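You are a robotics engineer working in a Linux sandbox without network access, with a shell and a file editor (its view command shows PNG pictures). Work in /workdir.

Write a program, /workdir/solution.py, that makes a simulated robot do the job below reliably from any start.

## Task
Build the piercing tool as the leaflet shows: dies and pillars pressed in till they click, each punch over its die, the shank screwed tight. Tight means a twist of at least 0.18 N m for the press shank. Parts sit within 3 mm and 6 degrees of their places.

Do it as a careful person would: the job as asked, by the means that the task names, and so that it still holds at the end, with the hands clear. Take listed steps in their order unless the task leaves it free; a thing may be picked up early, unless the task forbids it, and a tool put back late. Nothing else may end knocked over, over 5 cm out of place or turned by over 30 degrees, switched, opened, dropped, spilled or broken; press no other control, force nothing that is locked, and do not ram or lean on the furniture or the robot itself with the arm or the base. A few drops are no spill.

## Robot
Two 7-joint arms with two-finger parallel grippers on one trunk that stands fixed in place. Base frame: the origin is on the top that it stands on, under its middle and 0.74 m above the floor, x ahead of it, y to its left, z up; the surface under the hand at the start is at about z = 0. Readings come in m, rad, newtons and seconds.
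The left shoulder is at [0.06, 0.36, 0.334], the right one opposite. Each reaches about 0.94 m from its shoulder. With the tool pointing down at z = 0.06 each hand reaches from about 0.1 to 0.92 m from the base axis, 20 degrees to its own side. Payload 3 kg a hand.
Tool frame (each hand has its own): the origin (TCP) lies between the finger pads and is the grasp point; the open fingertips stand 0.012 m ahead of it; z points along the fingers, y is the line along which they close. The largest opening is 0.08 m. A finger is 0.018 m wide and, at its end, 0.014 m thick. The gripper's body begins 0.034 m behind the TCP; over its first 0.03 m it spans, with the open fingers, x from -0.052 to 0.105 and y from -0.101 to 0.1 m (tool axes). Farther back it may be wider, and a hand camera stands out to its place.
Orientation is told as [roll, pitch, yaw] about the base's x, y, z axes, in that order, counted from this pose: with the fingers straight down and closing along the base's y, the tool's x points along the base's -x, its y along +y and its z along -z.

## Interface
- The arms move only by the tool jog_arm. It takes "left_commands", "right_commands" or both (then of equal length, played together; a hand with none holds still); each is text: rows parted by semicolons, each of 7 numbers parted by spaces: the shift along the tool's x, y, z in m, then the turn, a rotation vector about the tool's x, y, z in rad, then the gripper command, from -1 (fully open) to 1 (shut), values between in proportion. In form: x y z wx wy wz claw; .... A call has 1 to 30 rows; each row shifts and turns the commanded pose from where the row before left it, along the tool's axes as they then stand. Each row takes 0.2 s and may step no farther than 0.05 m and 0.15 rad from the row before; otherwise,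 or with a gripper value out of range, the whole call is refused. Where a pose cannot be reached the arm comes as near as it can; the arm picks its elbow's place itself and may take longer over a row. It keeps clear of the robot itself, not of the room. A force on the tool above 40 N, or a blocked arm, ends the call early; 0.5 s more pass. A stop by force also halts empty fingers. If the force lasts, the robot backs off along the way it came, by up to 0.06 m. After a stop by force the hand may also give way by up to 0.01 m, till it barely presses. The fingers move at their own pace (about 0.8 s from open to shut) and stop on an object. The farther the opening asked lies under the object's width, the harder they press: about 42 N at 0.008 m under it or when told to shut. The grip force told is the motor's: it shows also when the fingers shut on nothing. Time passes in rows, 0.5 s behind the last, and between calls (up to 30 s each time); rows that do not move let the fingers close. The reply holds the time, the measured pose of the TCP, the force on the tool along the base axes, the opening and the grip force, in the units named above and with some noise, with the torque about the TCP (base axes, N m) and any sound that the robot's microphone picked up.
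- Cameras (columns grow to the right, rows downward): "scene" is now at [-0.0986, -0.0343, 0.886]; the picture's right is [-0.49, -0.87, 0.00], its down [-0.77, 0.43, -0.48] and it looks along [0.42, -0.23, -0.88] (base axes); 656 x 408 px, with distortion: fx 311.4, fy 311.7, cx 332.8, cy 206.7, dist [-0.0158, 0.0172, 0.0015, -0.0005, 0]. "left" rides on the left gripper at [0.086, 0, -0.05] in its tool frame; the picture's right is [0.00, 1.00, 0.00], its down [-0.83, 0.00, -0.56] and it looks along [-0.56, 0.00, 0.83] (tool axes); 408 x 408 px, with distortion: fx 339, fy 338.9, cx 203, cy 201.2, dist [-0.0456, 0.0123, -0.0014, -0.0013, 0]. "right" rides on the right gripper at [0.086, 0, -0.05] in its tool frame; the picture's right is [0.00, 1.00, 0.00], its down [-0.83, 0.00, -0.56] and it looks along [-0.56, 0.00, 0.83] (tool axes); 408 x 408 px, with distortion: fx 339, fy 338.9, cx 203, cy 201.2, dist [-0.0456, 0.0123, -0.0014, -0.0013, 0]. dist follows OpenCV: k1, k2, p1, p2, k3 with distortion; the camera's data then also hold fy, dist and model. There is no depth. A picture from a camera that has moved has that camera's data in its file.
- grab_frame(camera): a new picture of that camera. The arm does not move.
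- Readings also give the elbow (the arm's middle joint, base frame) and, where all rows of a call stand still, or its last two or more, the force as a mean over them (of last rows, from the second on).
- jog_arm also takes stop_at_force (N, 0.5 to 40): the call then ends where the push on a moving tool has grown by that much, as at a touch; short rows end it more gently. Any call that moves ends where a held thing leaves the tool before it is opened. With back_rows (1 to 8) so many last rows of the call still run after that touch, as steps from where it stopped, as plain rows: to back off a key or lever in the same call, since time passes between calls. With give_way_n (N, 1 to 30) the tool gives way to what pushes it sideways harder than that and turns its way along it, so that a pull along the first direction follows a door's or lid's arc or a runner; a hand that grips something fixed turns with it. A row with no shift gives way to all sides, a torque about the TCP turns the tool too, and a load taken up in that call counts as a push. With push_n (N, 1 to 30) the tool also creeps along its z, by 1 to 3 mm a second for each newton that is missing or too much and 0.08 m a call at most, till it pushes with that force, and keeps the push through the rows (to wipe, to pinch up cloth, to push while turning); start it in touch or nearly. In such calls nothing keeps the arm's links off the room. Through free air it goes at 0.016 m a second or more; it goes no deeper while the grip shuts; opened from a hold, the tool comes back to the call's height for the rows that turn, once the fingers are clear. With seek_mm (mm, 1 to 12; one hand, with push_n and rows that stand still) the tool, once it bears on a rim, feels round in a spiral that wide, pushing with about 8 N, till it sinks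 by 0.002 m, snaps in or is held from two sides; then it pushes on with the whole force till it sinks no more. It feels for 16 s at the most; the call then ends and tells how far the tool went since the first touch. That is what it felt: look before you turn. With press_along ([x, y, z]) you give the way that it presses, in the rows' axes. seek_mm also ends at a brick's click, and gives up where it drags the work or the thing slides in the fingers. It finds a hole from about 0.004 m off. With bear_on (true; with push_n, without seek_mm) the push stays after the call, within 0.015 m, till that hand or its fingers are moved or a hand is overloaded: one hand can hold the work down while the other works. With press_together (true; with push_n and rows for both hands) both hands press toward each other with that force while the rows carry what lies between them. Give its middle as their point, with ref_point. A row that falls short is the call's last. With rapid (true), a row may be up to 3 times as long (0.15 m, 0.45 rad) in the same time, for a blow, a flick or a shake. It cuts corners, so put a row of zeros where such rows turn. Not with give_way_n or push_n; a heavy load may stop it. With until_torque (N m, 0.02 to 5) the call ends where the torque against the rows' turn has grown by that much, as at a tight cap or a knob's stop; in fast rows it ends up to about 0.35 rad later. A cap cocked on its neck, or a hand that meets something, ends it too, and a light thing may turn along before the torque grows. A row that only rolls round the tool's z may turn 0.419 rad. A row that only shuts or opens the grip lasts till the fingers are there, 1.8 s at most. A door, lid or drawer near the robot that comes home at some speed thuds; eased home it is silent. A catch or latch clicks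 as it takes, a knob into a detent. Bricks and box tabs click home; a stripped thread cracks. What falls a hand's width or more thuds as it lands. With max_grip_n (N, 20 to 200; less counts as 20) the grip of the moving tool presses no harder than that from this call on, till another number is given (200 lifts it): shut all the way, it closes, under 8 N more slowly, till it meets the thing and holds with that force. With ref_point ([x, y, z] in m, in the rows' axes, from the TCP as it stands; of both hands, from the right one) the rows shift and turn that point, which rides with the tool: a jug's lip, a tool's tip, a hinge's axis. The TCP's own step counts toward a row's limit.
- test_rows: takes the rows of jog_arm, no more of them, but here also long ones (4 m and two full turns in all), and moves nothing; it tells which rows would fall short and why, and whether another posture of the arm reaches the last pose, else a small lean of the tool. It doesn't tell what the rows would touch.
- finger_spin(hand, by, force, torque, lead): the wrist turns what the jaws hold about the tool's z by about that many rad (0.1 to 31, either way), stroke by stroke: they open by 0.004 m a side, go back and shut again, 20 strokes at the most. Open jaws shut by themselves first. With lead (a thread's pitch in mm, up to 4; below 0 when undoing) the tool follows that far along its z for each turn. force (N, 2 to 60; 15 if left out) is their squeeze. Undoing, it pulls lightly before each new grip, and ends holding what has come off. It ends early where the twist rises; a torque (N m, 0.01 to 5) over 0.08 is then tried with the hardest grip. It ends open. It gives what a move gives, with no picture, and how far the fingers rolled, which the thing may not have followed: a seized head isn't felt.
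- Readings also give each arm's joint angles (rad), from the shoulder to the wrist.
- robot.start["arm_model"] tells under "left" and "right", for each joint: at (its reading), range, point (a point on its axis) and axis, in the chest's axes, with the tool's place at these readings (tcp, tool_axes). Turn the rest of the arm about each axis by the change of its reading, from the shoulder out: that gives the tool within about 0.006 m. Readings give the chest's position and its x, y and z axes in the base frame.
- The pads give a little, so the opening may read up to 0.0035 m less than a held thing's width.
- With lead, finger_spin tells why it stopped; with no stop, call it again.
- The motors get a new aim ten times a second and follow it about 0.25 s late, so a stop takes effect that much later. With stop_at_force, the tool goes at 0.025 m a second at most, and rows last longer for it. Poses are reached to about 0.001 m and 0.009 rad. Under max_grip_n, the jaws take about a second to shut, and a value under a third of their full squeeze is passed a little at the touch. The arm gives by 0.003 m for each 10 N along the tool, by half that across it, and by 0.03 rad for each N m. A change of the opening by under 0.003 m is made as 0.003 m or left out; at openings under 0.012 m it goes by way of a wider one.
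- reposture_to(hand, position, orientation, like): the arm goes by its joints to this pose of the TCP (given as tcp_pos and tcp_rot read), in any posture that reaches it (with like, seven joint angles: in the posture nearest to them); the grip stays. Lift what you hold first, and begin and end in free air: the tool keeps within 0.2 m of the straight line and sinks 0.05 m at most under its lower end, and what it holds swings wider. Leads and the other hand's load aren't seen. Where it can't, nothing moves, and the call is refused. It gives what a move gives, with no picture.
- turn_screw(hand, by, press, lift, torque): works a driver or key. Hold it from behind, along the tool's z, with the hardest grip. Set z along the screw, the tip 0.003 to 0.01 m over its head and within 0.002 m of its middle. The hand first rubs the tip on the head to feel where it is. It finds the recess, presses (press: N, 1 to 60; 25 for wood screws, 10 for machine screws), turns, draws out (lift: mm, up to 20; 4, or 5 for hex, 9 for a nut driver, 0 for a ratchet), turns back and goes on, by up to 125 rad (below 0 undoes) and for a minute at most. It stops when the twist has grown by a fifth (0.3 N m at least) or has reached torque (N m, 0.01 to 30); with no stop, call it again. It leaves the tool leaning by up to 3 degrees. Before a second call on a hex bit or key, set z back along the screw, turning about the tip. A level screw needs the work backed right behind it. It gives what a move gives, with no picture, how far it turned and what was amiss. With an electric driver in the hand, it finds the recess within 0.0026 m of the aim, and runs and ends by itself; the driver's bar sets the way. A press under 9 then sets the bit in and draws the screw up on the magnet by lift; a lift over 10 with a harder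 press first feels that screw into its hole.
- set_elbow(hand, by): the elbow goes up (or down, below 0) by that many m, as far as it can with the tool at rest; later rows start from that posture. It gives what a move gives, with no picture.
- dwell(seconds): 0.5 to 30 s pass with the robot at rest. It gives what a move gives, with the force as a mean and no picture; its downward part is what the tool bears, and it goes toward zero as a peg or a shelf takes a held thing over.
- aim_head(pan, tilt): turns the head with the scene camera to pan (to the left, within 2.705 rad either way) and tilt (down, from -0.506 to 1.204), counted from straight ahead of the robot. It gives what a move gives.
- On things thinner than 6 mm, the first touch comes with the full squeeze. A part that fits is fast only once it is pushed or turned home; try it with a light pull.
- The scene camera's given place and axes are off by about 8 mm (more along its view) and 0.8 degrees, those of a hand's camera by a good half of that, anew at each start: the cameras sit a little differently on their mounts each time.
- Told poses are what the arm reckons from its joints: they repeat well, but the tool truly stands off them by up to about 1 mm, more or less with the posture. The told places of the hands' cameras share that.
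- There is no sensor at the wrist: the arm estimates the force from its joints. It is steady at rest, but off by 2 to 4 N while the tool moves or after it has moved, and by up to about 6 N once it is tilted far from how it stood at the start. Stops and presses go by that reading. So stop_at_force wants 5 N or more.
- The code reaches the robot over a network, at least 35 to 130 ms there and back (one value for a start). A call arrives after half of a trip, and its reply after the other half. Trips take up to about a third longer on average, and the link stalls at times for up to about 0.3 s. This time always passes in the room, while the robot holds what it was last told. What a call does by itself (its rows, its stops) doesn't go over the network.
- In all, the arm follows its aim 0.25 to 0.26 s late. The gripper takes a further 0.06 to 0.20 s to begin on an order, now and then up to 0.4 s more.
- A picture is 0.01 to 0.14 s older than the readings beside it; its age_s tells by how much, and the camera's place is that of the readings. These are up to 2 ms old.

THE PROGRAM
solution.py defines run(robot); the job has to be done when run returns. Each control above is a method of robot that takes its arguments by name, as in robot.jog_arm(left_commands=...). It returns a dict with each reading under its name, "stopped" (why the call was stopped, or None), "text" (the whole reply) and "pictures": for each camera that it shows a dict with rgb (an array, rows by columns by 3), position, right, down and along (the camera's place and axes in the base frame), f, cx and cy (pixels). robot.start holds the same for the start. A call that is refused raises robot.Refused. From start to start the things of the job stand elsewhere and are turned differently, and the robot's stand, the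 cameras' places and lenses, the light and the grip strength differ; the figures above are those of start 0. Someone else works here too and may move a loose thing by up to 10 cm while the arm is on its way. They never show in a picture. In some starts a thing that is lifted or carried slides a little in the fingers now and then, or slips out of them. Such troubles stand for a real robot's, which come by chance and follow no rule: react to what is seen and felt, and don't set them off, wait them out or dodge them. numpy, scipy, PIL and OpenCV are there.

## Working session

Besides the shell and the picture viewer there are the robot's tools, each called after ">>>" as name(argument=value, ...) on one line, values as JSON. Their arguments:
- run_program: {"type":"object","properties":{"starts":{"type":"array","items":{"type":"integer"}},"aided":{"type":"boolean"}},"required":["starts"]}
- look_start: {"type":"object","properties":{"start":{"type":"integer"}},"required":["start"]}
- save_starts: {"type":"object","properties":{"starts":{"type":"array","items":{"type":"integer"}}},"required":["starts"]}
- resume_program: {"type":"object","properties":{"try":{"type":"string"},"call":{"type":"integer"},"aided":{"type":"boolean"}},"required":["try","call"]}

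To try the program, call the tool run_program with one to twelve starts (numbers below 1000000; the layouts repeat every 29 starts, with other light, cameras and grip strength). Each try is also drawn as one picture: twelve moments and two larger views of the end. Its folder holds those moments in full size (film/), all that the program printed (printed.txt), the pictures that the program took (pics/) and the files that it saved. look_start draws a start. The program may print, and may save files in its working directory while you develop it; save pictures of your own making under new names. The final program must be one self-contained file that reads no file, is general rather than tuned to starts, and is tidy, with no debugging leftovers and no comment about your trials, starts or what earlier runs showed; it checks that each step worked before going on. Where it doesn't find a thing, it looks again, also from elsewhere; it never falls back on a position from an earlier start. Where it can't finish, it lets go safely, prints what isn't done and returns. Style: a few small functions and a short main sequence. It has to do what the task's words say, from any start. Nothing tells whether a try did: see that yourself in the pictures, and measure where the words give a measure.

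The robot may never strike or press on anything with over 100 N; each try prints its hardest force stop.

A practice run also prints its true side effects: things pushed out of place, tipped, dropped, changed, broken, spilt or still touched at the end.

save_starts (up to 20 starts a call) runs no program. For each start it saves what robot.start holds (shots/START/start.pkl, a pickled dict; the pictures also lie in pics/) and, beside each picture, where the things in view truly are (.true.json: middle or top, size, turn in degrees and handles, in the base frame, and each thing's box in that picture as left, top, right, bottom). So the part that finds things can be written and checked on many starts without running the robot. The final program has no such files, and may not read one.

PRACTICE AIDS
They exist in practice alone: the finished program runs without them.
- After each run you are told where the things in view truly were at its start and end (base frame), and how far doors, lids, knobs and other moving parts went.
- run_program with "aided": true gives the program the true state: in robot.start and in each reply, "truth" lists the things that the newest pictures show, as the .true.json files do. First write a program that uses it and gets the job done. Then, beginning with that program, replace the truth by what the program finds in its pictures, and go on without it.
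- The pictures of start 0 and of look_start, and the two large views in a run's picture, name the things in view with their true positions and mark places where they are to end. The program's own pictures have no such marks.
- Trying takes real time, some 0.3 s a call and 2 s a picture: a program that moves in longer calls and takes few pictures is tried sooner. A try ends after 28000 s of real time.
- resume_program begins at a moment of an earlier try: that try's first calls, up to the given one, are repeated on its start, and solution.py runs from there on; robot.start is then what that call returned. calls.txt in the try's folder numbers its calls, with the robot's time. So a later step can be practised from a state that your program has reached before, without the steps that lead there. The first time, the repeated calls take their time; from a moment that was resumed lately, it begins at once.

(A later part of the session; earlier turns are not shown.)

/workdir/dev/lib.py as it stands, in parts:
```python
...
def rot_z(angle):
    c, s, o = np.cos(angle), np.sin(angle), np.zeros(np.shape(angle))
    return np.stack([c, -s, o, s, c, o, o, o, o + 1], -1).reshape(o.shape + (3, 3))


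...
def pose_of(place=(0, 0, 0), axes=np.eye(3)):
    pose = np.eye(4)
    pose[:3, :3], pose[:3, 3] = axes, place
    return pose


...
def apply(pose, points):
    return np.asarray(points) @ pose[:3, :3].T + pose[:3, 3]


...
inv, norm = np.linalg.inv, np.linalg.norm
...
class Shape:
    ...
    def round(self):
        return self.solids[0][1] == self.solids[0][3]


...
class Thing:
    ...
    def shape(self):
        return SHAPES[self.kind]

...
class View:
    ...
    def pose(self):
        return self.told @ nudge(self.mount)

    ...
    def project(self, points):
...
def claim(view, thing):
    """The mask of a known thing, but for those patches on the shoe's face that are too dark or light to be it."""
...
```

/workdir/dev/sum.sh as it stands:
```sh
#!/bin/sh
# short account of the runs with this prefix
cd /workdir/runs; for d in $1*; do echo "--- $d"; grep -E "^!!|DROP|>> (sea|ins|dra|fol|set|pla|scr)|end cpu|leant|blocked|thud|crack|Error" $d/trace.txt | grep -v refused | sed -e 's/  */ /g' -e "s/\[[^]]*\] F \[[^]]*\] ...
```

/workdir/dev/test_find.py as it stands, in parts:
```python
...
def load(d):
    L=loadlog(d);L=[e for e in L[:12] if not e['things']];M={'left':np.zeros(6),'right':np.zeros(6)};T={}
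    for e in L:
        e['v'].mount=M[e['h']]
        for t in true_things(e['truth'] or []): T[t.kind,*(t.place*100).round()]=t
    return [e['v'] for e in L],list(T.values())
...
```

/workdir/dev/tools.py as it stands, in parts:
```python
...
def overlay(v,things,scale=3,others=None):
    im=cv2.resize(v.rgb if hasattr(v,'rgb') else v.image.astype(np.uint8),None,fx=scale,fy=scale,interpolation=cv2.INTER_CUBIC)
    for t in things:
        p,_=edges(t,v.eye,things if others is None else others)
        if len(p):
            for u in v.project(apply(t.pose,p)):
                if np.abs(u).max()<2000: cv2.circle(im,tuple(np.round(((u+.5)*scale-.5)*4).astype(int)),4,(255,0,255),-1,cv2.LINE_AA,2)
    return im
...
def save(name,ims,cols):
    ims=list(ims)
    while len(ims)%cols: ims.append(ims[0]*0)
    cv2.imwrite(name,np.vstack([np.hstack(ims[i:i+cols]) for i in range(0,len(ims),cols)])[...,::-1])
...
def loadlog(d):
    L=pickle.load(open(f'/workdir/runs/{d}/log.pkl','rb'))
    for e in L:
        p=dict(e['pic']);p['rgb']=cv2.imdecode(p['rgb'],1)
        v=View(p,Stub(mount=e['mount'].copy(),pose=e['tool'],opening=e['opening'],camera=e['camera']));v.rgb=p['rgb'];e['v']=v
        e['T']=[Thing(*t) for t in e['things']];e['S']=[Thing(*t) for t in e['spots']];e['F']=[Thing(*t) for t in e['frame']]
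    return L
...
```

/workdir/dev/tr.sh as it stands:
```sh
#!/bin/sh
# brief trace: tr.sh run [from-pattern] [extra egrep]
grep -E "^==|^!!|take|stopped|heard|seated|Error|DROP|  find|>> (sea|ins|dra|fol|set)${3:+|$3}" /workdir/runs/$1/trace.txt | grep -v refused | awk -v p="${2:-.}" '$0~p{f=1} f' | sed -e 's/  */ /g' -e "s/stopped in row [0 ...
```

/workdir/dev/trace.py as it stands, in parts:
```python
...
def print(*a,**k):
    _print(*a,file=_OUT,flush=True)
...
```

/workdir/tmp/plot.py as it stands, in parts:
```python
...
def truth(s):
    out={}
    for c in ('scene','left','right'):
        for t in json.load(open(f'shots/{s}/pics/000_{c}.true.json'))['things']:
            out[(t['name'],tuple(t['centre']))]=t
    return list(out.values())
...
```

>>> run_program(starts=[38,46,29,43], aided=true)

```text
start 38: the program ran to its end; ended at 1329 s after 597 calls; force stops 0; side effects: none; picture: runs/038_start38/film.png
truly, at the start (base frame, m): die shoe middle [0.341, -0.234, 0.01], turned -58.0 degrees; stripper collar middle [0.678, -0.362, 0.006], turned 156.0 degrees; stripper collar middle [0.4, -0.498, 0.006], turned 19.0 degrees; blue die spring middle [0.574, -0.493, 0.014], turned -54.0 degrees; large piercing punch middle [0.19, -0.23, 0.031], turned 71.0 degrees; black stripper plate middle [0.41, -0.425, 0.005], turned -40.0 degrees; orange punch plate middle [0.514, -0.335, 0.018], turned -19.0 degrees; guide pillar middle [0.187, 0.037, 0.052], turned -52.0 degrees; guide pillar middle [0.219, -0.004, 0.052], turned -52.0 degrees; large die button middle [0.24, -0.325, 0.01], turned -77.0 degrees; small die button middle [0.453, -0.168, 0.01], turned -58.0 degrees; press shank middle [0.009, -0.129, 0.018],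 turned 65.0 degrees; piercing tool leaflet middle [0.569, -0.026, 0.133], turned -49.0 degrees; pillar and punch holder middle [0.235, -0.024, 0.012], turned -52.0 degrees; reducer leaflet middle [0.605, 0.323, 0.133], turned 135.0 degrees
truly, at the end (base frame, m): die shoe middle [0.342, -0.234, 0.01], turned -58.0 degrees; blue die spring middle [0.314, -0.19, 0.056], turned 163.0 degrees; large piercing punch middle [0.333, -0.221, 0.065], turned -153.0 degrees; black stripper plate middle [0.342, -0.234, 0.037], turned -59.0 degrees; orange punch plate middle [0.342, -0.234, 0.088], turned -58.0 degrees; guide pillar middle [0.369, -0.279, 0.051], turned -89.0 degrees; guide pillar middle [0.314, -0.19, 0.051], turned 1.0 degrees; press shank middle [0.342, -0.234, 0.114], turned 153.0 degrees

start 46: the program ran to its end; ended at 1318 s after 587 calls; force stops 0; side effects: none; picture: runs/038_start46/film.png
truly, at the start (base frame, m): die shoe middle [0.379, -0.198, 0.01], turned 156.0 degrees; stripper collar middle [0.489, -0.571, 0.006], turned -115.0 degrees; blue die spring middle [0.505, -0.315, 0.014], turned -119.0 degrees; stripper collar middle [0.273, -0.242, 0.006], turned 26.0 degrees; blue die spring middle [0.332, -0.38, 0.014], turned 106.0 degrees; large piercing punch middle [0.291, -0.008, 0.031], turned -85.0 degrees; small piercing punch middle [0.114, 0.046, 0.031], turned -131.0 degrees; black stripper plate middle [0.21, -0.317, 0.005], turned 177.0 degrees; orange punch plate middle [0.618, -0.338, 0.018], turned 78.0 degrees; guide pillar middle [0.16, -0.013, 0.052], turned -50.0 degrees; guide pillar middle [0.193, -0.053, 0.052], turned -50.0 degrees; large die button middle [0.1, -0.141, 0.01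], turned -123.0 degrees; small die button middle [0.323, -0.28, 0.01], turned -115.0 degrees; press shank middle [0.228, 0.046, 0.018], turned 136.0 degrees; piercing tool leaflet middle [0.53, -0.005, 0.133], turned -37.0 degrees; pillar and punch holder middle [0.21, -0.073, 0.012], turned -50.0 degrees
truly, at the end (base frame, m): die shoe middle [0.379, -0.199, 0.01], turned 156.0 degrees; blue die spring middle [0.331, -0.177, 0.056], turned 93.0 degrees; blue die spring middle [0.427, -0.22, 0.056], turned 82.0 degrees; large piercing punch middle [0.394, -0.205, 0.065], turned -153.0 degrees; small piercing punch middle [0.365, -0.193, 0.065], turned 168.0 degrees; black stripper plate middle [0.379, -0.199, 0.037], turned 156.0 degrees; orange punch plate middle [0.379, -0.199, 0.088], turned 157.0 degrees; guide pillar middle [0.332, -0.178, 0.051], turned 36.0 degrees; guide pillar middle [0.427, -0.22, 0.051], turned -24.0 degrees; large die button middle [0.394, -0.205, 0.019], turned -87.0 degrees; small die button middle [0.365, -0.192, 0.019], turned 86.0 degrees; press shank middle [0.379, -0.199, 0.114], turned -58.0 degrees

start 29: the program ran to its end; ended at 1281 s after 577 calls; force stops 1, the hardest at 40 N; side effects: none; picture: runs/038_start29/film.png
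truly, at the start (base frame, m): die shoe middle [0.388, -0.192, 0.01], turned -143.0 degrees; stripper collar middle [0.573, -0.311, 0.006], turned -120.0 degrees; blue die spring middle [0.363, -0.403, 0.014], turned 98.0 degrees; stripper collar middle [0.685, -0.381, 0.006], turned -113.0 degrees; blue die spring middle [0.386, -0.501, 0.014], turned 30.0 degrees; large piercing punch middle [0.308, -0.027, 0.031], turned 152.0 degrees; small piercing punch middle [0.256, -0.02, 0.031], turned 131.0 degrees; black stripper plate middle [0.442, -0.338, 0.005], turned -55.0 degrees; orange punch plate middle [0.245, -0.343, 0.018], turned -73.0 degrees; guide pillar middle [0.157, -0.001, 0.052], turned -45.0 degrees; guide pillar middle [0.194, -0.038, 0.052], turned -45.0 degrees; large die button middle [0.275, -0.246, 0.01], turned -110.0 degrees; small die button middle [0.513, -0.248, 0.01], turned 162.0 degrees; press shank middle [0.092, -0.179, 0.018], turned -130.0 degrees; piercing tool leaflet middle [0.612, -0.075, 0.133], turned -40.0 degrees; reducer leaflet middle [0.605, 0.323, 0.133], turned 135.0 degrees
truly, at the end (base frame, m): die shoe middle [0.388, -0.193, 0.01], turned -143.0 degrees; large piercing punch middle [0.4, -0.183, 0.065], turned 141.0 degrees; black stripper plate middle [0.387, -0.193, 0.037], turned -143.0 degrees; orange punch plate middle [0.387, -0.193, 0.088], turned -142.0 degrees; guide pillar middle [0.346, -0.224, 0.051], turned 52.0 degrees; guide pillar middle [0.429, -0.161, 0.051], turned -83.0 degrees; press shank middle [0.387, -0.193, 0.114], turned -134.0 degrees

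start 43: the program ran to its end; ended at 1518 s after 626 calls; force stops 0; side effects: none; picture: runs/038_start43/film.png
truly, at the start (base frame, m): die shoe middle [0.352, 0.358, 0.01], turned -114.0 degrees; stripper collar middle [0.23, 0.227, 0.006], turned 138.0 degrees; blue die spring middle [0.152, 0.2, 0.014], turned 15.0 degrees; stripper collar middle [0.137, 0.003, 0.006], turned -88.0 degrees; blue die spring middle [0.504, 0.199, 0.014], turned 14.0 degrees; large piercing punch middle [0.685, 0.336, 0.031], turned -24.0 degrees; small piercing punch middle [0.471, 0.457, 0.031], turned 20.0 degrees; black stripper plate middle [0.356, 0.147, 0.005], turned 101.0 degrees; orange punch plate middle [0.238, 0.033, 0.018], turned -42.0 degrees; guide pillar middle [0.587, 0.385, 0.052], turned -134.0 degrees; guide pillar middle [0.551, 0.348, 0.052], turned -134.0 degrees; large die button middle [0.403, 0.247, 0.01], turned -130.0 degrees; small die button middle [0.633, 0.482, 0.01], turned 138.0 degrees; press shank middle [0.32, 0.497, 0.018], turned -115.0 degrees; piercing tool leaflet middle [0.556, 0.021, 0.133], turned -136.0 degrees; pillar and punch holder middle [0.533, 0.329, 0.012], turned -134.0 degrees
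truly, at the end (base frame, m): die shoe middle [0.352, 0.359, 0.01], turned -115.0 degrees; black stripper plate middle [0.352, 0.358, 0.037], turned -115.0 degrees; orange punch plate middle [0.351, 0.358, 0.088], turned -115.0 degrees; guide pillar middle [0.329, 0.312, 0.051], turned 20.0 degrees; guide pillar middle [0.374, 0.406, 0.051], turned -145.0 degrees; press shank middle [0.351, 0.358, 0.114], turned 122.0 degrees
```

```bash
cd /workdir; sh dev/sum.sh 038; for d in runs/038*; do echo $d; grep -E "seated" $d/trace.txt | tr '\n' ' '; grep -E "snap" $d/trace.txt | wc -l; grep -c "rose to the torque" $d/trace.txt; grep -E "40 N|above" $d/trace.txt | cut -c1-200; done
```

```text
--- 038_start29
end cpu183;
--- 038_start38
 >> set_down #498;end cpu203;
--- 038_start43
 >> set_down #534;end cpu212;
--- 038_start46
!! #86 the large die is not where it was; >> search #87;!! #336 the stripper can't be made out in the fingers; >> set_down #336;!! #339 the stripper can't be made out in the fingers;end cpu187;
runs/038_start29
  seated 0.2   seated -0.2   seated -0.3   seated -0.9   seated -0.7   seated 0.4   seated -0.3   seated -0.1   seated -1.0 4
2
    #225 jog l t400 [ 347.3 -226.   110.6] F [ 0.   0.1 -0.7] w0.0 sl1.09 {'stopped': 'stopped in row 1 (left hand): the force on the tool passed its limit at 40 N (the readings are from after the sto
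runs/038_start38
  seated 0.6   seated 0.9   seated 0.1   seated 0.9   seated 0.6   seated -0.1   seated -0.1   seated -0.1   seated -1.0 4
2
runs/038_start43
  seated 0.3   seated 0.6   seated 0.4   seated 0.0   seated 0.5   seated -0.0   seated 0.3   seated -0.8   seated -0.6 4
2
runs/038_start46
  seated 0.2   seated 0.1   seated 0.2   seated -0.3   seated 0.5   seated 0.0   seated -0.1   seated 0.1   seated -0.2 4
2
```

>>> run_program(starts=[59,33,34,66,39], aided=true)

```text
start 59: the program ran to its end; ended at 1206 s after 552 calls; force stops 2, the hardest at 40 N; side effects: none; picture: runs/039_start59/film.png
truly, at the start (base frame, m): die shoe middle [0.425, 0.178, 0.01], turned -51.0 degrees; stripper collar middle [0.341, 0.291, 0.006], turned -21.0 degrees; blue die spring middle [0.394, 0.462, 0.014], turned 97.0 degrees; stripper collar middle [0.325, 0.08, 0.006], turned 162.0 degrees; blue die spring middle [0.323, 0.341, 0.014], turned 40.0 degrees; large piercing punch middle [0.292, 0.387, 0.031], turned 126.0 degrees; small piercing punch middle [0.536, 0.237, 0.031], turned 177.0 degrees; black stripper plate middle [0.103, 0.159, 0.005], turned 38.0 degrees; orange punch plate middle [0.232, 0.038, 0.018], turned -6.0 degrees; guide pillar middle [0.558, 0.401, 0.052], turned -128.0 degrees; guide pillar middle [0.526, 0.36, 0.052], turned -128.0 degrees; large die button middle [0.359, 0.374, 0.01], turned -101.0 degrees; small die button middle [0.411, 0.357, 0.01], turned 166.0 degrees; press shank middle [0.576, 0.564, 0.018], turned 161.0 degrees; piercing tool leaflet middle [0.538, -0.045, 0.133], turned -133.0 degrees; pillar and punch holder middle [0.51, 0.34, 0.012], turned -128.0 degrees
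truly, at the end (base frame, m): die shoe middle [0.426, 0.178, 0.01], turned -51.0 degrees; blue die spring middle [0.393, 0.219, 0.056], turned 82.0 degrees; large piercing punch middle [0.415, 0.191, 0.065], turned -30.0 degrees; black stripper plate middle [0.426, 0.178, 0.037], turned -52.0 degrees; orange punch plate middle [0.426, 0.178, 0.088], turned -51.0 degrees; guide pillar middle [0.393, 0.219, 0.051], turned -140.0 degrees; guide pillar middle [0.458, 0.138, 0.051], turned 173.0 degrees; press shank middle [0.426, 0.178, 0.114], turned 56.0 degrees

start 33: the program ran to its end; ended at 1581 s after 681 calls; force stops 0; side effects: none; picture: runs/039_start33/film.png
truly, at the start (base frame, m): die shoe middle [0.307, 0.391, 0.01], turned 135.0 degrees; stripper collar middle [0.26, -0.048, 0.006], turned 93.0 degrees; blue die spring middle [0.197, 0.111, 0.014], turned -148.0 degrees; stripper collar middle [0.069, 0.151, 0.006], turned 42.0 degrees; blue die spring middle [0.3, 0.241, 0.014], turned -133.0 degrees; large piercing punch middle [0.215, 0.171, 0.031], turned 174.0 degrees; small piercing punch middle [0.152, 0.082, 0.031], turned 6.0 degrees; black stripper plate middle [0.215, 0.331, 0.005], turned 141.0 degrees; orange punch plate middle [0.332, 0.149, 0.018], turned 71.0 degrees; guide pillar middle [0.555, 0.399, 0.052], turned -145.0 degrees; guide pillar middle [0.513, 0.369, 0.052], turned -145.0 degrees; large die button middle [0.521, 0.511, 0.01], turned 12.0 degrees; small die button middle [0.388, 0.258, 0.01], turned -128.0 degrees; press shank middle [0.573, 0.272, 0.018], turned -110.0 degrees; piercing tool leaflet middle [0.564, 0.001, 0.133], turned -131.0 degrees; pillar and punch holder middle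 [0.492, 0.354, 0.012], turned -145.0 degrees
truly, at the end (base frame, m): die shoe middle [0.307, 0.391, 0.01], turned 135.0 degrees; large piercing punch middle [0.319, 0.38, 0.065], turned -146.0 degrees; black stripper plate middle [0.307, 0.391, 0.037], turned 135.0 degrees; orange punch plate middle [0.307, 0.391, 0.088], turned 135.0 degrees; guide pillar middle [0.271, 0.428, 0.051], turned -150.0 degrees; guide pillar middle [0.344, 0.354, 0.051], turned -167.0 degrees; press shank middle [0.307, 0.391, 0.114], turned 30.0 degrees

start 34: the program ran to its end; ended at 1224 s after 562 calls; force stops 0; side effects: none; picture: runs/039_start34/film.png
truly, at the start (base frame, m): die shoe middle [0.279, 0.275, 0.01], turned 56.0 degrees; stripper collar middle [0.187, 0.045, 0.006], turned -49.0 degrees; blue die spring middle [0.276, -0.022, 0.014], turned -132.0 degrees; stripper collar middle [0.408, 0.06, 0.006], turned -49.0 degrees; blue die spring middle [0.094, 0.21, 0.014], turned -175.0 degrees; large piercing punch middle [0.291, 0.114, 0.031], turned 63.0 degrees; small piercing punch middle [0.455, 0.493, 0.031], turned 85.0 degrees; black stripper plate middle [0.12, 0.107, 0.005], turned 14.0 degrees; orange punch plate middle [0.209, -0.144, 0.018], turned -169.0 degrees; guide pillar middle [0.533, 0.367, 0.052], turned -134.0 degrees; guide pillar middle [0.496, 0.33, 0.052], turned -134.0 degrees; large die button middle [0.449, 0.189, 0.01], turned -76.0 degrees; press shank middle [0.372, 0.17, 0.018], turned 140.0 degrees; piercing tool leaflet middle [0.594, 0.035, 0.133], turned -139.0 degrees; pillar and punch holder middle [0.478, 0.311, 0.012], turned -134.0 degrees; reducer leaflet middle [0.853, -0.075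, 0.133], turned 45.0 degrees
truly, at the end (base frame, m): die shoe middle [0.279, 0.276, 0.01], turned 56.0 degrees; blue die spring middle [0.25, 0.233, 0.056], turned -166.0 degrees; blue die spring middle [0.308, 0.319, 0.056], turned 173.0 degrees; large piercing punch middle [0.27, 0.262, 0.065], turned 29.0 degrees; small piercing punch middle [0.288, 0.289, 0.065], turned 88.0 degrees; black stripper plate middle [0.279, 0.276, 0.037], turned 56.0 degrees; orange punch plate middle [0.279, 0.276, 0.088], turned 57.0 degrees; guide pillar middle [0.308, 0.319, 0.051], turned -34.0 degrees; guide pillar middle [0.25, 0.232, 0.051], turned 41.0 degrees; press shank middle [0.279, 0.276, 0.114], turned 163.0 degrees

start 66: the program ran to its end; ended at 3093 s after 1574 calls; force stops 2, the hardest at 46 N; side effects: none; picture: runs/039_start66/film.png
truly, at the start (base frame, m): die shoe middle [0.406, -0.17, 0.01], turned -144.0 degrees; stripper collar middle [0.576, -0.432, 0.006], turned 130.0 degrees; blue die spring middle [0.241, -0.234, 0.014], turned -25.0 degrees; stripper collar middle [0.282, -0.469, 0.006], turned -26.0 degrees; blue die spring middle [0.296, -0.276, 0.014], turned -84.0 degrees; large piercing punch middle [0.171, -0.188, 0.031], turned 41.0 degrees; small piercing punch middle [0.35, -0.095, 0.031], turned -131.0 degrees; black stripper plate middle [0.387, -0.417, 0.005], turned 33.0 degrees; orange punch plate middle [0.513, -0.276, 0.018], turned -143.0 degrees; guide pillar middle [0.158, 0.007, 0.052], turned -64.0 degrees; guide pillar middle [0.181, -0.039, 0.052], turned -64.0 degrees; large die button middle [0.214, 0.059, 0.01], turned 45.0 degrees; small die button middle [0.259, -0.382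, 0.01], turned -55.0 degrees; press shank middle [0.321, -0.045, 0.018], turned -43.0 degrees; piercing tool leaflet middle [0.56, -0.021, 0.133], turned -41.0 degrees
truly, at the end (base frame, m): die shoe middle [0.407, -0.17, 0.01], turned -144.0 degrees; large piercing punch middle [0.771, 0.464, 0.009], turned -66.0 degrees; small piercing punch middle [0.35, -0.095, 0.031], turned -131.0 degrees; black stripper plate middle [0.407, -0.169, 0.037], turned -144.0 degrees; orange punch plate middle [0.406, -0.17, 0.088], turned -144.0 degrees; guide pillar middle [0.365, -0.2, 0.051], turned -129.0 degrees; guide pillar middle [0.449, -0.139, 0.051], turned 171.0 degrees; press shank middle [0.321, -0.045, 0.018], turned -43.0 degrees

start 39: the program ran to its end; ended at 1707 s after 883 calls; force stops 2, the hardest at 40 N; side effects: none; picture: runs/039_start39/film.png
truly, at the start (base frame, m): die shoe middle [0.332, -0.233, 0.01], turned -45.0 degrees; stripper collar middle [0.592, -0.322, 0.006], turned 83.0 degrees; blue die spring middle [0.249, -0.283, 0.014], turned 173.0 degrees; stripper collar middle [0.415, -0.333, 0.006], turned -55.0 degrees; blue die spring middle [0.469, -0.429, 0.014], turned 19.0 degrees; large piercing punch middle [0.365, -0.353, 0.031], turned -16.0 degrees; small piercing punch middle [0.355, -0.07, 0.031], turned 1.0 degrees; black stripper plate middle [0.573, -0.467, 0.005], turned -164.0 degrees; orange punch plate middle [0.479, -0.219, 0.018], turned -54.0 degrees; guide pillar middle [0.134, -0.043, 0.052], turned -58.0 degrees; guide pillar middle [0.161, -0.087, 0.052], turned -58.0 degrees; large die button middle [0.255, 0.053, 0.01], turned -51.0 degrees; small die button middle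 [0.083, 0.064, 0.01], turned -25.0 degrees; press shank middle [0.37, -0.138, 0.018], turned -41.0 degrees; piercing tool leaflet middle [0.563, -0.042, 0.133], turned -44.0 degrees; reducer leaflet middle [0.605, 0.323, 0.133], turned 135.0 degrees
truly, at the end (base frame, m): die shoe middle [0.332, -0.234, 0.01], turned -45.0 degrees; blue die spring middle [0.296, -0.197, 0.056], turned -71.0 degrees; blue die spring middle [0.369, -0.271, 0.056], turned 40.0 degrees; large piercing punch middle [0.321, -0.223, 0.073], turned -91.0 degrees; small piercing punch middle [0.355, -0.07, 0.031], turned 1.0 degrees; black stripper plate middle [0.333, -0.234, 0.037], turned 135.0 degrees; orange punch plate middle [0.333, -0.235, 0.088], turned -45.0 degrees; guide pillar middle [0.369, -0.271, 0.051], turned 45.0 degrees; guide pillar middle [0.296, -0.197, 0.051], turned 31.0 degrees; press shank middle [0.37, -0.138, 0.018], turned -41.0 degrees
```

```bash
cd /workdir; sh dev/sum.sh 039 22; sh dev/tr.sh 039_start66 '== large punch' 'missing' | head -40
```

```text
--- 039_start33
!! #255 the collar slipped out; >> search #256;!! #362 the stripper can't be made out in the fingers; >> set_down #362;!! #365 the stripper can't be made out in the fingers;!! #517 the large punch slipped out; >> search #518;end cpu263;
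--- 039_start34
end cpu180;
--- 039_start39
!! #87 the large die is not where it was; >> search #88;!! #146 the large die is nowhere to be seen; >> search #146;!! #204 the large die is nowhere to be seen; >> search #204;!! #263 the large die is nowhere to be seen; >> search #263; >> inspect #266; >> inspect #284;!! #877 the large punch could not be built in;end cpu602;
--- 039_start59
end cpu183;
--- 039_start66
!! #305 the stripper is not where it was; >> search #306;!! #434 the large punch slipped out; >> search #434;!! #487 the large punch is nowhere to be seen; >> search #487;!! #545 the large punch is nowhere to be seen; >> search #545;!! #605 the large punch is nowhere to be seen; >> search #605;!! #662 the large punch is nowhere to be seen; >> search #662;!! #722 the large punch is nowhere to be seen; >> search #722;!! #783 the large punch is nowhere to be seen; >> search #783;!! #842 the large punch is nowhere to be seen; >> search #842;!! #899 the large punch is nowhere to be seen; >> search #899;!! #959 the large punch is nowhere to be seen; >> search #959;
== large punch -16 call 415 cpu152
 take left large punch [ 172.4 -188.1 0 ] slant 0.00 cost 0.5+0.2
!! #434 the large punch slipped out
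 >> search #434
 missing ['large punch']
 missing ['large punch']
 missing ['large punch']
 missing ['large punch']
 missing ['large punch']
 find [('holder', 0.73, [193, -63, 0.0], 0)]
 find [('small punch', 0.65, [351, -96, 0.0], 0), ('shank', 0.54, [321, -46, 0.0], 0)]
 missing ['large punch']
!! #487 the large punch is nowhere to be seen
 >> search #487
 missing ['large punch']
 missing ['large punch']
 missing ['large punch']
 missing ['large punch']
 missing ['large punch']
 find [('holder', 0.7, [193, -63, 0.0], 0)]
 find [('small punch', 0.6, [352, -96, 0.0], 0), ('shank', 0.56, [322, -46, 0.0], 0)]
 missing ['large punch']
!! #545 the large punch is nowhere to be seen
 >> search #545
 missing ['large punch']
 missing ['large punch']
 missing ['large punch']
 missing ['large punch']
 missing ['large punch']
 find [('holder', 0.71, [193, -63, 0.0], 0)]
 find [('small punch', 0.69, [351, -96, 0.0], 0), ('shank', 0.54, [322, -46, 0.0], 0)]
 missing ['large punch']
!! #605 the large punch is nowhere to be seen
 >> search #605
 missing ['large punch']
 missing ['large punch']
 missing ['large punch']
 missing ['large punch']
 missing ['large punch']
 find [('holder', 0.72, [193, -63, 0.0], 0)]
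```

```bash
cd /workdir && sh dev/tr.sh 039_start39 '== large punch' 'spot|>> press' | head -90
```

```text
== large punch -16 call 659 cpu562
 take left large punch [ 366.3 -352.9 0 ] slant 0.00 cost 0.1+0.4
 spot v125 large punch 0.61 [-1.6 0 0 0 0 0 ]
 spot v126 large punch 0.64 [0.2 0.1 0 0 0 0 ]
 spot v127 large punch 0.67 [-0.1 -0.2 0.1 3.2 -5.7 0 ]
 spot v127 large punch 0.67 [-0.1 -0.2 0.1 3.1 -8.5 0 ]
 spot v127 large punch 0.67 [-0.2 -0.2 0.2 3. -9. 0 ]
 spot v127 large punch 0.67 [-0.1 -0.2 0.2 2.9 -9.1 0 ]
 spot v127 punch plate 0.63 [-0.3 0.1 0 0 0 0.7]
 spot v128 large punch 0.69 [-0. -0.1 0.1 2.6 -2.1 0 ]
 spot v128 large punch 0.69 [-0. -0.2 0.1 2.5 -3.9 0 ]
 spot v128 large punch 0.68 [-0.1 -0.2 0.1 2.6 -4.4 0 ]
 spot v128 large punch 0.69 [-0. -0.2 0.1 2.6 -3.9 0 ]
 spot v128 punch plate 0.66 [-0.1 -0.1 0 0 0 -0.1]
 spot v129 punch plate 0.67 [-0.1 0 0.3 0 0 -2.2]
 spot v129 large punch 0.72 [ 0.2 -0.2 7.8 0 0 0 ]
 spot v129 large punch 0.71 [ 0.4 -0.2 -8.1 0 0 0 ]
 spot v129 large punch 0.73 [ 0.4 -0.2 -23.9 0 0 0 ]
 spot v129 large punch 0.15 [-0. 0.2 -0.9 0 0 0 ]
 seated 7.8
 >> press #685
 #689 jog l t1361 [ 320.6 -223.2 116.5] F [ 1.1 -2.2 1.9] w0.0 {'force'}
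 spot v130 punch plate 0.68 [ 0.2 -0.2 0.2 0 0 1.5]
 spot v130 large punch 0.44 [-0.2 0.2 -7. 0 0 0 ]
 spot v130 large punch 0.59 [-0.1 0.1 -8.7 0 0 0 ]
 spot v130 large punch 0.59 [ 0 0.2 -24.5 0 0 0 ]
 spot v130 large punch 0.12 [-0.1 0 14.3 0 0 0 ]
 seated 7.3
 >> press #695
 #698 jog l t1378 [ 320.8 -223.1 116.6] F [ 1.3 -2.8 1.7] w0.0 {'force'}
 spot v131 punch plate 0.65 [ 0 0.2 0.3 0 0 -2.7]
 spot v131 large punch 0.79 [-0. 0 7.5 0 0 0 ]
 spot v131 large punch 0.78 [-0. 0.1 -8.3 0 0 0 ]
 spot v131 large punch 0.79 [ 0 0.2 -24.2 0 0 0 ]
 spot v131 large punch 0.14 [ 0.1 0.1 -14.7 0 0 0 ]
 seated 7.5
 >> press #704
 #707 jog l t1394 [ 320.6 -223.2 116.5] F [ 1.9 -1.3 1.1] w0.0 {'force'}
 spot v132 punch plate 0.76 [-0.8 -0.6 0.3 0 0 5.8]
 spot v132 large punch 0.68 [-0.2 0.2 7.4 0 0 0 ]
 spot v132 large punch 0.68 [-0.3 0.2 -8.4 0 0 0 ]
 spot v132 large punch 0.70 [ -0.4 0.1 -24.2 0 0 0 ]
 spot v132 large punch 0.15 [ -0.2 0 -14.3 0 0 0 ]
 seated 7.4
 >> press #713
 #716 jog l t1410 [ 321. -223.1 116.5] F [ 2. -1. 0.9] w0.0 {'force'}
 spot v133 punch plate 0.70 [ 0.6 -0.3 0.3 0 0 -1.5]
 spot v133 large punch 0.76 [-0.1 -0.2 7.9 0 0 0 ]
 spot v133 large punch 0.76 [-0.1 -0.3 -8. 0 0 0 ]
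 spot v133 large punch 0.75 [ -0.1 -0.4 -23.9 0 0 0 ]
 spot v133 large punch 0.19 [ 0.1 -0.1 -14.3 0 0 0 ]
 seated 7.9
 >> press #725
 #729 jog l t1432 [ 319.6 -223.7 116.3] F [-0.4 -1.3 1. ] w0.0 {'force'}
 spot v134 punch plate 0.77 [-0.5 0.2 0.3 0 0 -0.1]
 spot v134 large punch 0.59 [-0.1 0.1 7.4 0 0 0 ]
 spot v134 large punch 0.60 [-0.2 0 -8.4 0 0 0 ]
 spot v134 large punch 0.61 [ -0.3 -0.1 -24.2 0 0 0 ]
 spot v134 large punch 0.16 [ 0.3 -0.1 6.2 0 0 0 ]
 seated 7.4
 >> press #739
 #742 jog l t1458 [ 321.8 -220.5 118.5] F [ 0.6 -1.7 0.7] w0.0 {'force'}
 spot v135 punch plate 0.65 [ 0.6 0.3 0.1 0 0 -4.2]
 spot v135 large punch 0.76 [0.1 0.1 7.8 0 0 0 ]
 spot v135 large punch 0.77 [ 0.1 0.2 -8.1 0 0 0 ]
 spot v135 large punch 0.77 [ 0.1 0.4 -23.9 0 0 0 ]
 spot v135 large punch 0.12 [ 0.1 0.1 -14.4 0 0 0 ]
 seated 7.8
 >> press #748
 #751 jog l t1472 [ 317.1 -224. 118.3] F [-0.7 -0.8 0.9] w0.0 {'force'}
 spot v136 punch plate 0.67 [0.2 0.3 0.2 0 0 2.9]
 spot v136 large punch 0.49 [ 0.2 -0.7 -7.9 0 0 0 ]
 spot v136 large punch 0.69 [ 0.4 -0.3 -8.1 0 0 0 ]
 spot v136 large punch 0.69 [ 0.5 -0.3 -23.9 0 0 0 ]
 spot v136 large punch 0.12 [ 0 0.4 -14.5 0 0 0 ]
 seated 7.9
 >> press #757
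 #760 jog l t1488 [ 317.7 -224.2 118.4] F [-0.6 -2. 2.1] w0.0 {'force'}
 spot v137 punch plate 0.67 [-0.2 -0.2 0.1 0 0 -0.2]
 spot v137 large punch 0.42 [-0. 0.1 -7.2 0 0 0 ]
 spot v137 large punch 0.59 [-0.1 0.1 -8.6 0 0 0 ]
 spot v137 large punch 0.59 [ 0.1 0.1 -24.4 0 0 0 ]
 spot v137 large punch 0.09 [-0.1 0 14.1 0 0 0 ]
 seated 7.4
 >> press #766
 #770 jog l t1507 [ 322.1 -219.9 118.7] F [ 1.5 -2.1 0 ] w0.0 {'force'}
 spot v138 punch plate 0.70 [-0.3 -0.5 0.4 0 0 3.7]
 spot v138 large punch 0.76 [ 0.1 -0.2 7.9 0 0 0 ]
 spot v138 large punch 0.77 [ 0.1 -0.3 -8. 0 0 0 ]
 spot v138 large punch 0.76 [ 0.1 -0.4 -23.9 0 0 0 ]
```

```bash
cd /workdir && sed -n '/== large punch/,/#440/p' runs/039_start66/trace.txt | sed -e 's/  */ /g' | cut -c1-150 | tail -18; sh dev/tr.sh 039_start39 . 'missing' | head -60 | cut -c1-200; python3 - <<'E'
import sys; sys.path[:0]=['/workdir/dev']
from tools import *
L=loadlog('039_start39')
last=None
for i,e in enumerate(L):
    t=[(x['centre'],x['tilt']) for x in e['truth'] or [] if 'large die' in x['name']]
    s=[round(np.degrees(np.arctan2(x.pose[1,0],x.pose[0,0]))/10) for x in e['T'] if x.kind=='stripper']
    if (t,s)!=last and t and i<100: print(i,e['call'],t,s);last=(t,s)
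L=loadlog('039_start66');last=None
for i,e in enumerate(L):
    t=[(x['centre'],x['tilt']) for x in e['truth'] or [] if 'large pier' in x['name']]
    if t!=last and t and e['call']>425: print(i,e['call'],t);last=t
E
```

```text
 #1562 rep r t3046 [ 195.5 -127.1 410.2] F [1.9 0.4 2. ] w53.4 sl0.52 
 #1563 rep r t3048 [ 136.3 -116.1 389.6] F [ 1.7 -0.5 0.1] w53.4 sl0.56 
 #1566 rep l t3052 [-290. 751. 520.6] F [-0.1 -0.1 -2.8] w0.0 sl0.55 
 #1567 rep r t3054 [317. 74.3 389. ] F [ 0.7 -1.2 1.1] w53.4 sl1.18 
 missing ['large punch']
 find [('holder', 0.74, [192.0, -63.0, 0.0], 0)]
 find [('shank', 0.57, [321.0, -46.0, 0.0], 0), ('small punch', 0.55, [351.0, -95.0, 0.0], 0)]
 missing ['large punch']
!! #1569 the large punch is nowhere to be seen
large punch: the large punch is nowhere to be seen
!! #1569 the large punch could not be built in
Stopped, since the large punch could not be built in. Not done: large punch, small punch, shank
 >> withdraw #1569
 #1570 rep r t3084 [ 560.9 -261.4 413.4] F [ 2.1 0.9 -0.6] w53.4 sl1.22 {'OFF': ([1.11, 0.03, -0.79, 1.82, -0.3, 1.6, -0.63], [0.67, 0.02, -0.35, 1.82
 #1571 rep r t3087 [ 472.6 -671.4 444.4] F [2.3 0.5 1.1] w53.4 sl1.23 {'OFF': ([-0.16, -0.02, -0.4, 1.78, -0.22, 1.58, -0.42], [-0.33, -0.02, -0.23, 1
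 #1572 rep r t3090 [ 102.6 -880. 480.5] F [ 0.9 -1.4 0.8] w53.4 sl1.19 
 #1573 rep r t3093 [-300. -741.6 520.2] F [ 1.4 -1.7 0. ] w53.4 sl0.60 
end cpu1058
 find [('holder', 0.53, [173, -104, 0.0], 0), ('punch plate', 0.42, [481, -213, 0.0], 0), ('shoe', 0.37, [335, -229, 0.0], 0)]
 find [('holder', 0.76, [176, -109, 0.0], 0)]
 find [('spring', 0.85, [250, -283, 0.0], 0), ('spring', 0.85, [470, -429, 0.0], 0), ('large die', 0.78, [256, 53, 0.0], 0), ('str
 missing []
== large die -16 call 50 cpu64
 take left large die [256. 52.8 0 ] slant 0.25 cost 1.4+1.6
!! #87 the large die is not where it was
 >> search #88
 missing ['large die']
 missing ['large die']
 missing ['large die']
 missing ['large die']
 missing ['large die']
 find [('holder', 0.72, [176, -109, 0.0], 0)]
 find [('spring', 0.81, [250, -283, 0.0], 0), ('spring', 0.79, [470, -429, 0.0], 0), ('punch plate', 0.78, [479, -220, 0.0], 0), (
 missing ['large die']
!! #146 the large die is nowhere to be seen
 >> search #146
 missing ['large die']
 missing ['large die']
 missing ['large die']
 missing ['large die']
 missing ['large die']
 find [('holder', 0.76, [176, -109, 0.0], 0)]
 find [('spring', 0.82, [470, -429, 0.0], 0), ('spring', 0.82, [250, -283, 0.0], 0), ('stripper', 0.8, [573, -467, 0.0], 0), ('pun
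 missing ['large die']
!! #204 the large die is nowhere to be seen
 >> search #204
 missing ['large die']
 missing ['large die']
 missing ['large die']
 missing ['large die']
 missing ['large die']
 find [('holder', 0.76, [176, -109, 0.0], 0)]
 find [('spring', 0.84, [250, -283, 0.0], 0), ('spring', 0.83, [470, -429, 0.0], 0), ('punch plate', 0.77, [479, -219, 0.0], 0), (
 missing ['large die']
!! #263 the large die is nowhere to be seen
 >> search #263
 find [('large die', 0.49, [382, -234, 32.0], 90)]
 missing []
 >> inspect #266
 missing ['large die']
 find [('large die', 0.55, [330, 95, 12.0], 90)]
 missing []
 >> inspect #284
 take right large die [339.2 99.5 0 ] slant -0.50 cost 4.6+2.0
 #352 jog l t676 [ 320.9 -222.3 42. ] F [ 0.3 -1. 0.8] w0.0 {'force'}
 #355 jog l t678 [ 321.1 -222. 40.6] F [-2.4 4.4 18.9] w0.0 {'heard': 'snap'}
== small die 16 call 356 cpu463
 take right small die [83.8 64.9 0 ] slant -0.50 cost 4.9+2.2
 #405 jog l t793 [ 343.8 -244.5 42.1] F [ 0.2 -0.5 0.7] w0.0 {'force'}
 #409 jog l t796 [ 343.8 -244.2 40.6] F [-2.8 2.9 24.2] w0.0 {'heard': 'snap'}
== pillar -52 call 410 cpu483
 take left pillar [162.2 -86.8 5. ] slant 0.00 cost 0.6+0.4
 #442 jog l t857 [ 295.6 -197.5 112. ] F [ 0.9 -2. -1.1] w0.0 {'force'}
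 #446 jog l t861 [ 296.1 -199.2 110.7] F [ 0.5 -1.3 1.6] w0.0 {'the force on the tool passed its limit at 40 N (the readings are f
== pillar 52 call 447 cpu490
 take left pillar [134.9 -42.6 5. ] slant 0.50 cost 1.8+1.5
 #476 jog l t913 [ 369.1 -272. 111.9] F [ 0.9 -0.5 1.8] w0.0 {'force'}
 #481 jog l t917 [ 368.9 -272.9 110.8] F [ 1.5 -1. 1.6] w0.1 {'the force on the tool passed its limit at 40 N (the readings are fr
0 12 [([0.255, 0.053, 0.01], 0)] []
12 61 [([0.255, 0.053, 0.01], 0)] [-16]
19 87 [([0.34, 0.1, 0.01], 0)] [-16]
68 266 [([0.34, 0.1, 0.01], 0)] [2]
85 331 [([0.32, -0.222, 0.132], 1)] [2]
86 334 [([0.32, -0.222, 0.048], 1)] [2]
87 368 [([0.321, -0.222, 0.019], 0)] [2]
99 486 [([0.321, -0.223, 0.019], 0)] [2]
71 437 [([0.771, 0.464, 0.009], 87)]
```

```bash
cd /workdir && grep -A26 '^== large punch' runs/039_start66/trace.txt | sed -e 's/  */ /g' | cut -c1-170 | tail -22;  python3 - <<'E'
import sys; sys.path[:0]=['/workdir/dev']
from tools import *
L=loadlog('039_start39');ims=[]
for i in (20,21,22,23,68,72):
    e=L[i];v=e['v'];im=overlay(v,[],1);m=sum(claim(v,t) for t in e['F']+e['T'] if t.shape.colour=='grey')>0
    im[m]=im[m]*[.7,.7,1];u=v.project(np.array([.34,.1,.01]));cv2.circle(im,tuple(u.astype(int)),20,(255,0,255));ims.append(im);print(i,(v.eye*1e3).round())
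save('tmp/a.png',ims,3)
E
```

```text
 spot v69 large punch 0.56 [-0.5 -0.2 0. 0. 0. 0. ]
 #421 jog l t786 [ 171.7 -189. 88.8] F [ 0.8 0.6 -1.4] w33.5 sl0.85 
 spot v70 large punch 0.59 [ 0.3 -0. 0. 0. -0. 0. ]
 #424 jog l t790 [ 172.6 -188. 63.5] F [ 0.3 -0.2 0.8] w33.5 sl0.86 
 #425 jog l t791 [ 172.6 -188.1 63.5] F [ 0.3 -0.6 0.7] w19.1 sl0.86 
 #426 jog l t792 [ 171.6 -187.9 87.7] F [ 1.1 0.7 -2.4] w19.1 foot [ 171.2 -188.3 24.2] sl0.85 
 #427 jog l t794 [ 172.4 -188.5 188.1] F [-0.3 1.4 -3.4] w19.1 foot [ 171.6 -188.4 124.6] sl0.87 
 #428 rep l t799 [494.4 -81. 330.1] F [ 0.2 3. -1.2] w19.1 foot [499.6 -89.5 267.4] sl1.10 
 #429 rep l t802 [612.8 428.4 475. ] F [ 0.5 0.4 -2.4] w19.1 foot [625.8 431.6 412.9] sl1.11 
 #430 rep l t805 [387.1 792.8 466.6] F [ 0.3 -0.1 -2.3] w19.1 foot [388.7 794.2 403.1] sl1.21 
 #431 rep l t807 [ 59.8 884.8 521.1] F [ 0.9 0.4 -2.4] w19.1 foot [ 59.8 885.5 457.6] sl1.15 
 #432 rep r t809 [-398. -615.7 520.8] F [2.6 0.4 0.7] w53.4 sl0.34 
 #433 rep l t814 [384.1 829.9 462.1] F [ 1.2 1. -1.7] w19.1 foot [387.6 829.8 398.7] sl1.18 {'OFF': ([-1.17, 0.01, 0.19, 1.73, 0.04, 1.38, -0.25], [-0.94, 0.01, -0.04, 1.
 #434 rep l t816 [639.3 554.8 415.5] F [ 0.2 0. -0.4] w19.1 foot [646.2 555.3 352.4] sl1.21 
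!! #434 the large punch slipped out
large punch: the large punch slipped out
 >> search #434
 #435 rep l t820 [724.5 354.5 331.3] F [ 2.6 -1.2 -2. ] w0.0 sl0.59 
 missing ['large punch']
 #438 rep l t824 [800.8 325.4 330.6] F [ 0.4 -1.9 -1.9] w0.0 sl0.47 
 missing ['large punch']
 #441 rep l t829 [686.5 488.2 331. ] F [ 2.1 -0.7 -1.8] w0.0 sl0.54 
20 [246.  74. 427.]
21 [201. 163. 427.]
22 [187. -44. 427.]
23 [372.  47. 427.]
68 [272.  34. 416.]
72 [327. -37. 416.]
```

View /workdir/tmp/a.png

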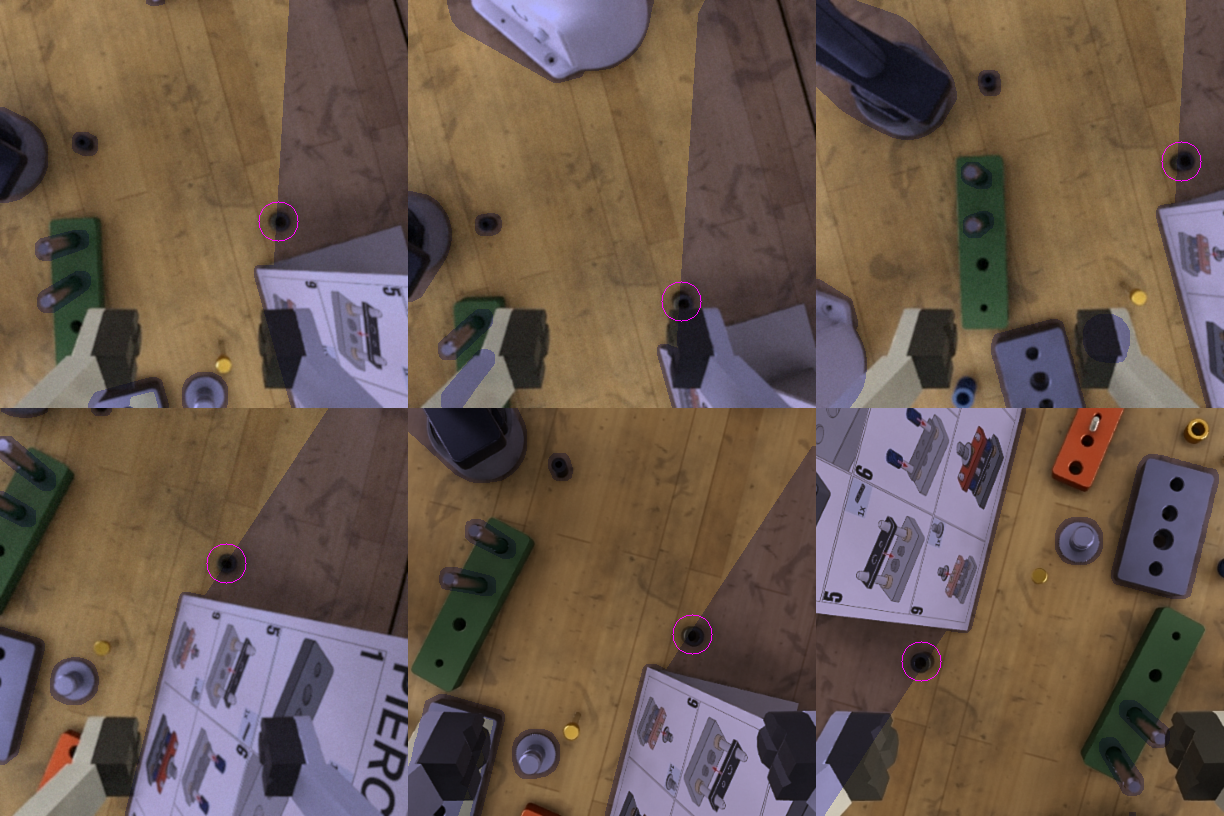

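```bash
cd /workdir && cat > tmp/e7.py <<'E'
import sys; sys.path[:0]=['/workdir/dev']
from tools import *
from plot import truth
from collections import defaultdict
mine=[];foreign=defaultdict(dict)
def foot(tr):
    t=[t for t in tr if 'piercing tool' in t['name']][0];return pose_of(t['centre'][:2]+[0],rot_z(np.radians(t['yaw'])))@pose_of((0,-.0247,0))
for s in list(range(29)):
    try: tr=truth(s if s not in(4,18) else s+29)
    except Exception:
        try: tr=truth(s)
        except Exception: continue
    P=foot(tr);ys=[(apply(inv(P),t['centre'])[:2].round(2).tolist()) for t in tr if t['name'] in N];mine.append((s,max(ys,key=lambda p:p[1])))
    for t in tr:
        if t['name'] not in N and 'piercing tool' not in t['name']: foreign[s][t['name']]=(apply(inv(P),t['centre'])[:2].round(2).tolist(),t['foot_top_z'][1],t['centre'][:2])
for d in glob.glob('/workdir/runs/0[123]*/log.pkl'):
    s=int(d.split('start')[1].split('/')[0])%29
    try: L=pickle.load(open(d,'rb'));P=foot(truth(s))
    except Exception: continue
    for e in L:
        for t in e.get('truth') or []:
            if t['name'] not in N and 'piercing tool' not in t['name']: foreign[s].setdefault(t['name'],(apply(inv(P),t['centre'])[:2].round(2).tolist(),t['foot_top_z'][1],t['centre'][:2]))
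print(mine)
for s in sorted(foreign):
    f=foreign[s];low=sorted(((v[0],k,v[1]) for k,v in f.items() if 'leaflet' not in k),key=lambda a:a[0][1])
    print(s,len(f),[(k,v[0]) for k,v in f.items() if 'leaflet' in k],low[:2],'max h',max([a[2] for a in low],default=0))
print({k for f in foreign.values() for k in f})
E
python3 tmp/e7.py
```

```text
[(0, [-0.26, -0.13]), (1, [-0.2, -0.17]), (2, [-0.15, -0.11]), (3, [-0.41, -0.01]), (4, [-0.21, -0.15]), (5, [0.41, -0.09]), (6, [-0.06, -0.17]), (7, [0.36, -0.14]), (8, [-0.31, -0.14]), (9, [0.33, -0.11]), (10, [-0.29, -0.12]), (11, [0.28, -0.12]), (12, [0.0, -0.13]), (13, [0.17, -0.13]), (14, [-0.31, -0.11]), (15, [0.01, -0.12]), (16, [-0.26, -0.15]), (17, [-0.19, -0.12]), (18, [-0.11, -0.16]), (19, [0.43, -0.06]), (20, [0.31, -0.1]), (21, [0.14, -0.15]), (22, [0.26, -0.1]), (23, [0.31, -0.1]), (24, [0.12, -0.12]), (25, [-0.35, -0.1]), (26, [-0.29, -0.04]), (27, [-0.07, -0.13]), (28, [0.09, -0.15])]
0 2 [('reducer leaflet', [-0.26, 0.33])] [([-0.24, 0.59], 'reducer top plate', 0.01)] max h 0.01
1 1 [] [([0.04, 0.55], 'long gear shaft', 0.081)] max h 0.081
2 5 [('reducer leaflet', [-0.23, 0.31])] [([0.07, 0.57], 'long gear shaft', 0.081), ([0.02, 0.57], 'short gear shaft', 0.065)] max h 0.081
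3 3 [('reducer leaflet', [-0.21, 0.37])] [([0.1, 0.6], 'long gear shaft', 0.081), ([0.05, 0.61], 'short gear shaft', 0.065)] max h 0.081
5 3 [('reducer leaflet', [-0.12, 0.28])] [([0.08, 0.57], 'short gear shaft', 0.065), ([0.13, 0.58], 'long gear shaft', 0.081)] max h 0.081
6 2 [('reducer leaflet', [-0.31, 0.31])] [([-0.3, 0.58], 'reducer top plate', 0.01)] max h 0.01
7 2 [('reducer leaflet', [-0.23, 0.28])] [([-0.25, 0.55], 'reducer top plate', 0.01)] max h 0.01
8 6 [('reducer leaflet', [-0.19, 0.31])] [([-0.17, 0.58], 'reducer top plate', 0.01), ([-0.0, 0.58], 'long gear shaft', 0.081)] max h 0.081
9 4 [('reducer leaflet', [-0.24, 0.28])] [([-0.26, 0.55], 'reducer top plate', 0.01), ([-0.53, 0.55], 'red handwheel', 0.041)] max h 0.041
10 2 [('reducer leaflet', [-0.22, 0.32])] [([-0.22, 0.58], 'reducer top plate', 0.01)] max h 0.01
11 2 [('reducer leaflet', [-0.26, 0.26])] [([-0.31, 0.52], 'reducer top plate', 0.01)] max h 0.01
12 2 [('reducer leaflet', [-0.23, 0.28])] [([-0.23, 0.54], 'reducer top plate', 0.01)] max h 0.01
13 1 [] [([0.06, 0.58], 'long gear shaft', 0.081)] max h 0.081
14 3 [('reducer leaflet', [-0.2, 0.3])] [([0.07, 0.58], 'long gear shaft', 0.081), ([0.02, 0.58], 'short gear shaft', 0.065)] max h 0.081
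15 4 [('reducer leaflet', [-0.21, 0.31])] [([-0.21, 0.58], 'reducer top plate', 0.01), ([-0.38, 0.61], 'output pulley', 0.016)] max h 0.041
16 1 [('reducer leaflet', [-0.19, 0.33])] [] max h 0
17 2 [('reducer leaflet', [-0.14, 0.33])] [([-0.1, 0.6], 'reducer top plate', 0.01)] max h 0.01
19 3 [('reducer leaflet', [-0.18, 0.28])] [([-0.02, 0.59], 'short gear shaft', 0.065), ([0.04, 0.6], 'long gear shaft', 0.081)] max h 0.081
20 3 [('reducer leaflet', [-0.2, 0.32])] [([-0.18, 0.58], 'reducer top plate', 0.01), ([-0.36, 0.62], 'output pulley', 0.016)] max h 0.016
21 1 [('reducer leaflet', [-0.1, 0.28])] [] max h 0
23 2 [('reducer leaflet', [-0.13, 0.27])] [([0.14, 0.55], 'long gear shaft', 0.081)] max h 0.081
25 4 [('reducer leaflet', [-0.28, 0.31])] [([-0.27, 0.58], 'reducer top plate', 0.01), ([-0.45, 0.61], 'output pulley', 0.016)] max h 0.041
26 1 [] [([-0.01, 0.6], 'long gear shaft', 0.081)] max h 0.081
27 2 [('reducer leaflet', [-0.3, 0.26])] [([-0.33, 0.53], 'reducer top plate', 0.01)] max h 0.01
28 1 [] [([-0.0, 0.56], 'long gear shaft', 0.081)] max h 0.081
{'long gear shaft', 'reducer top plate', 'reducer base', 'red handwheel', 'large gear wheel', 'shaft holder', 'output pulley', 'reducer leaflet', 'short gear shaft'}
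```

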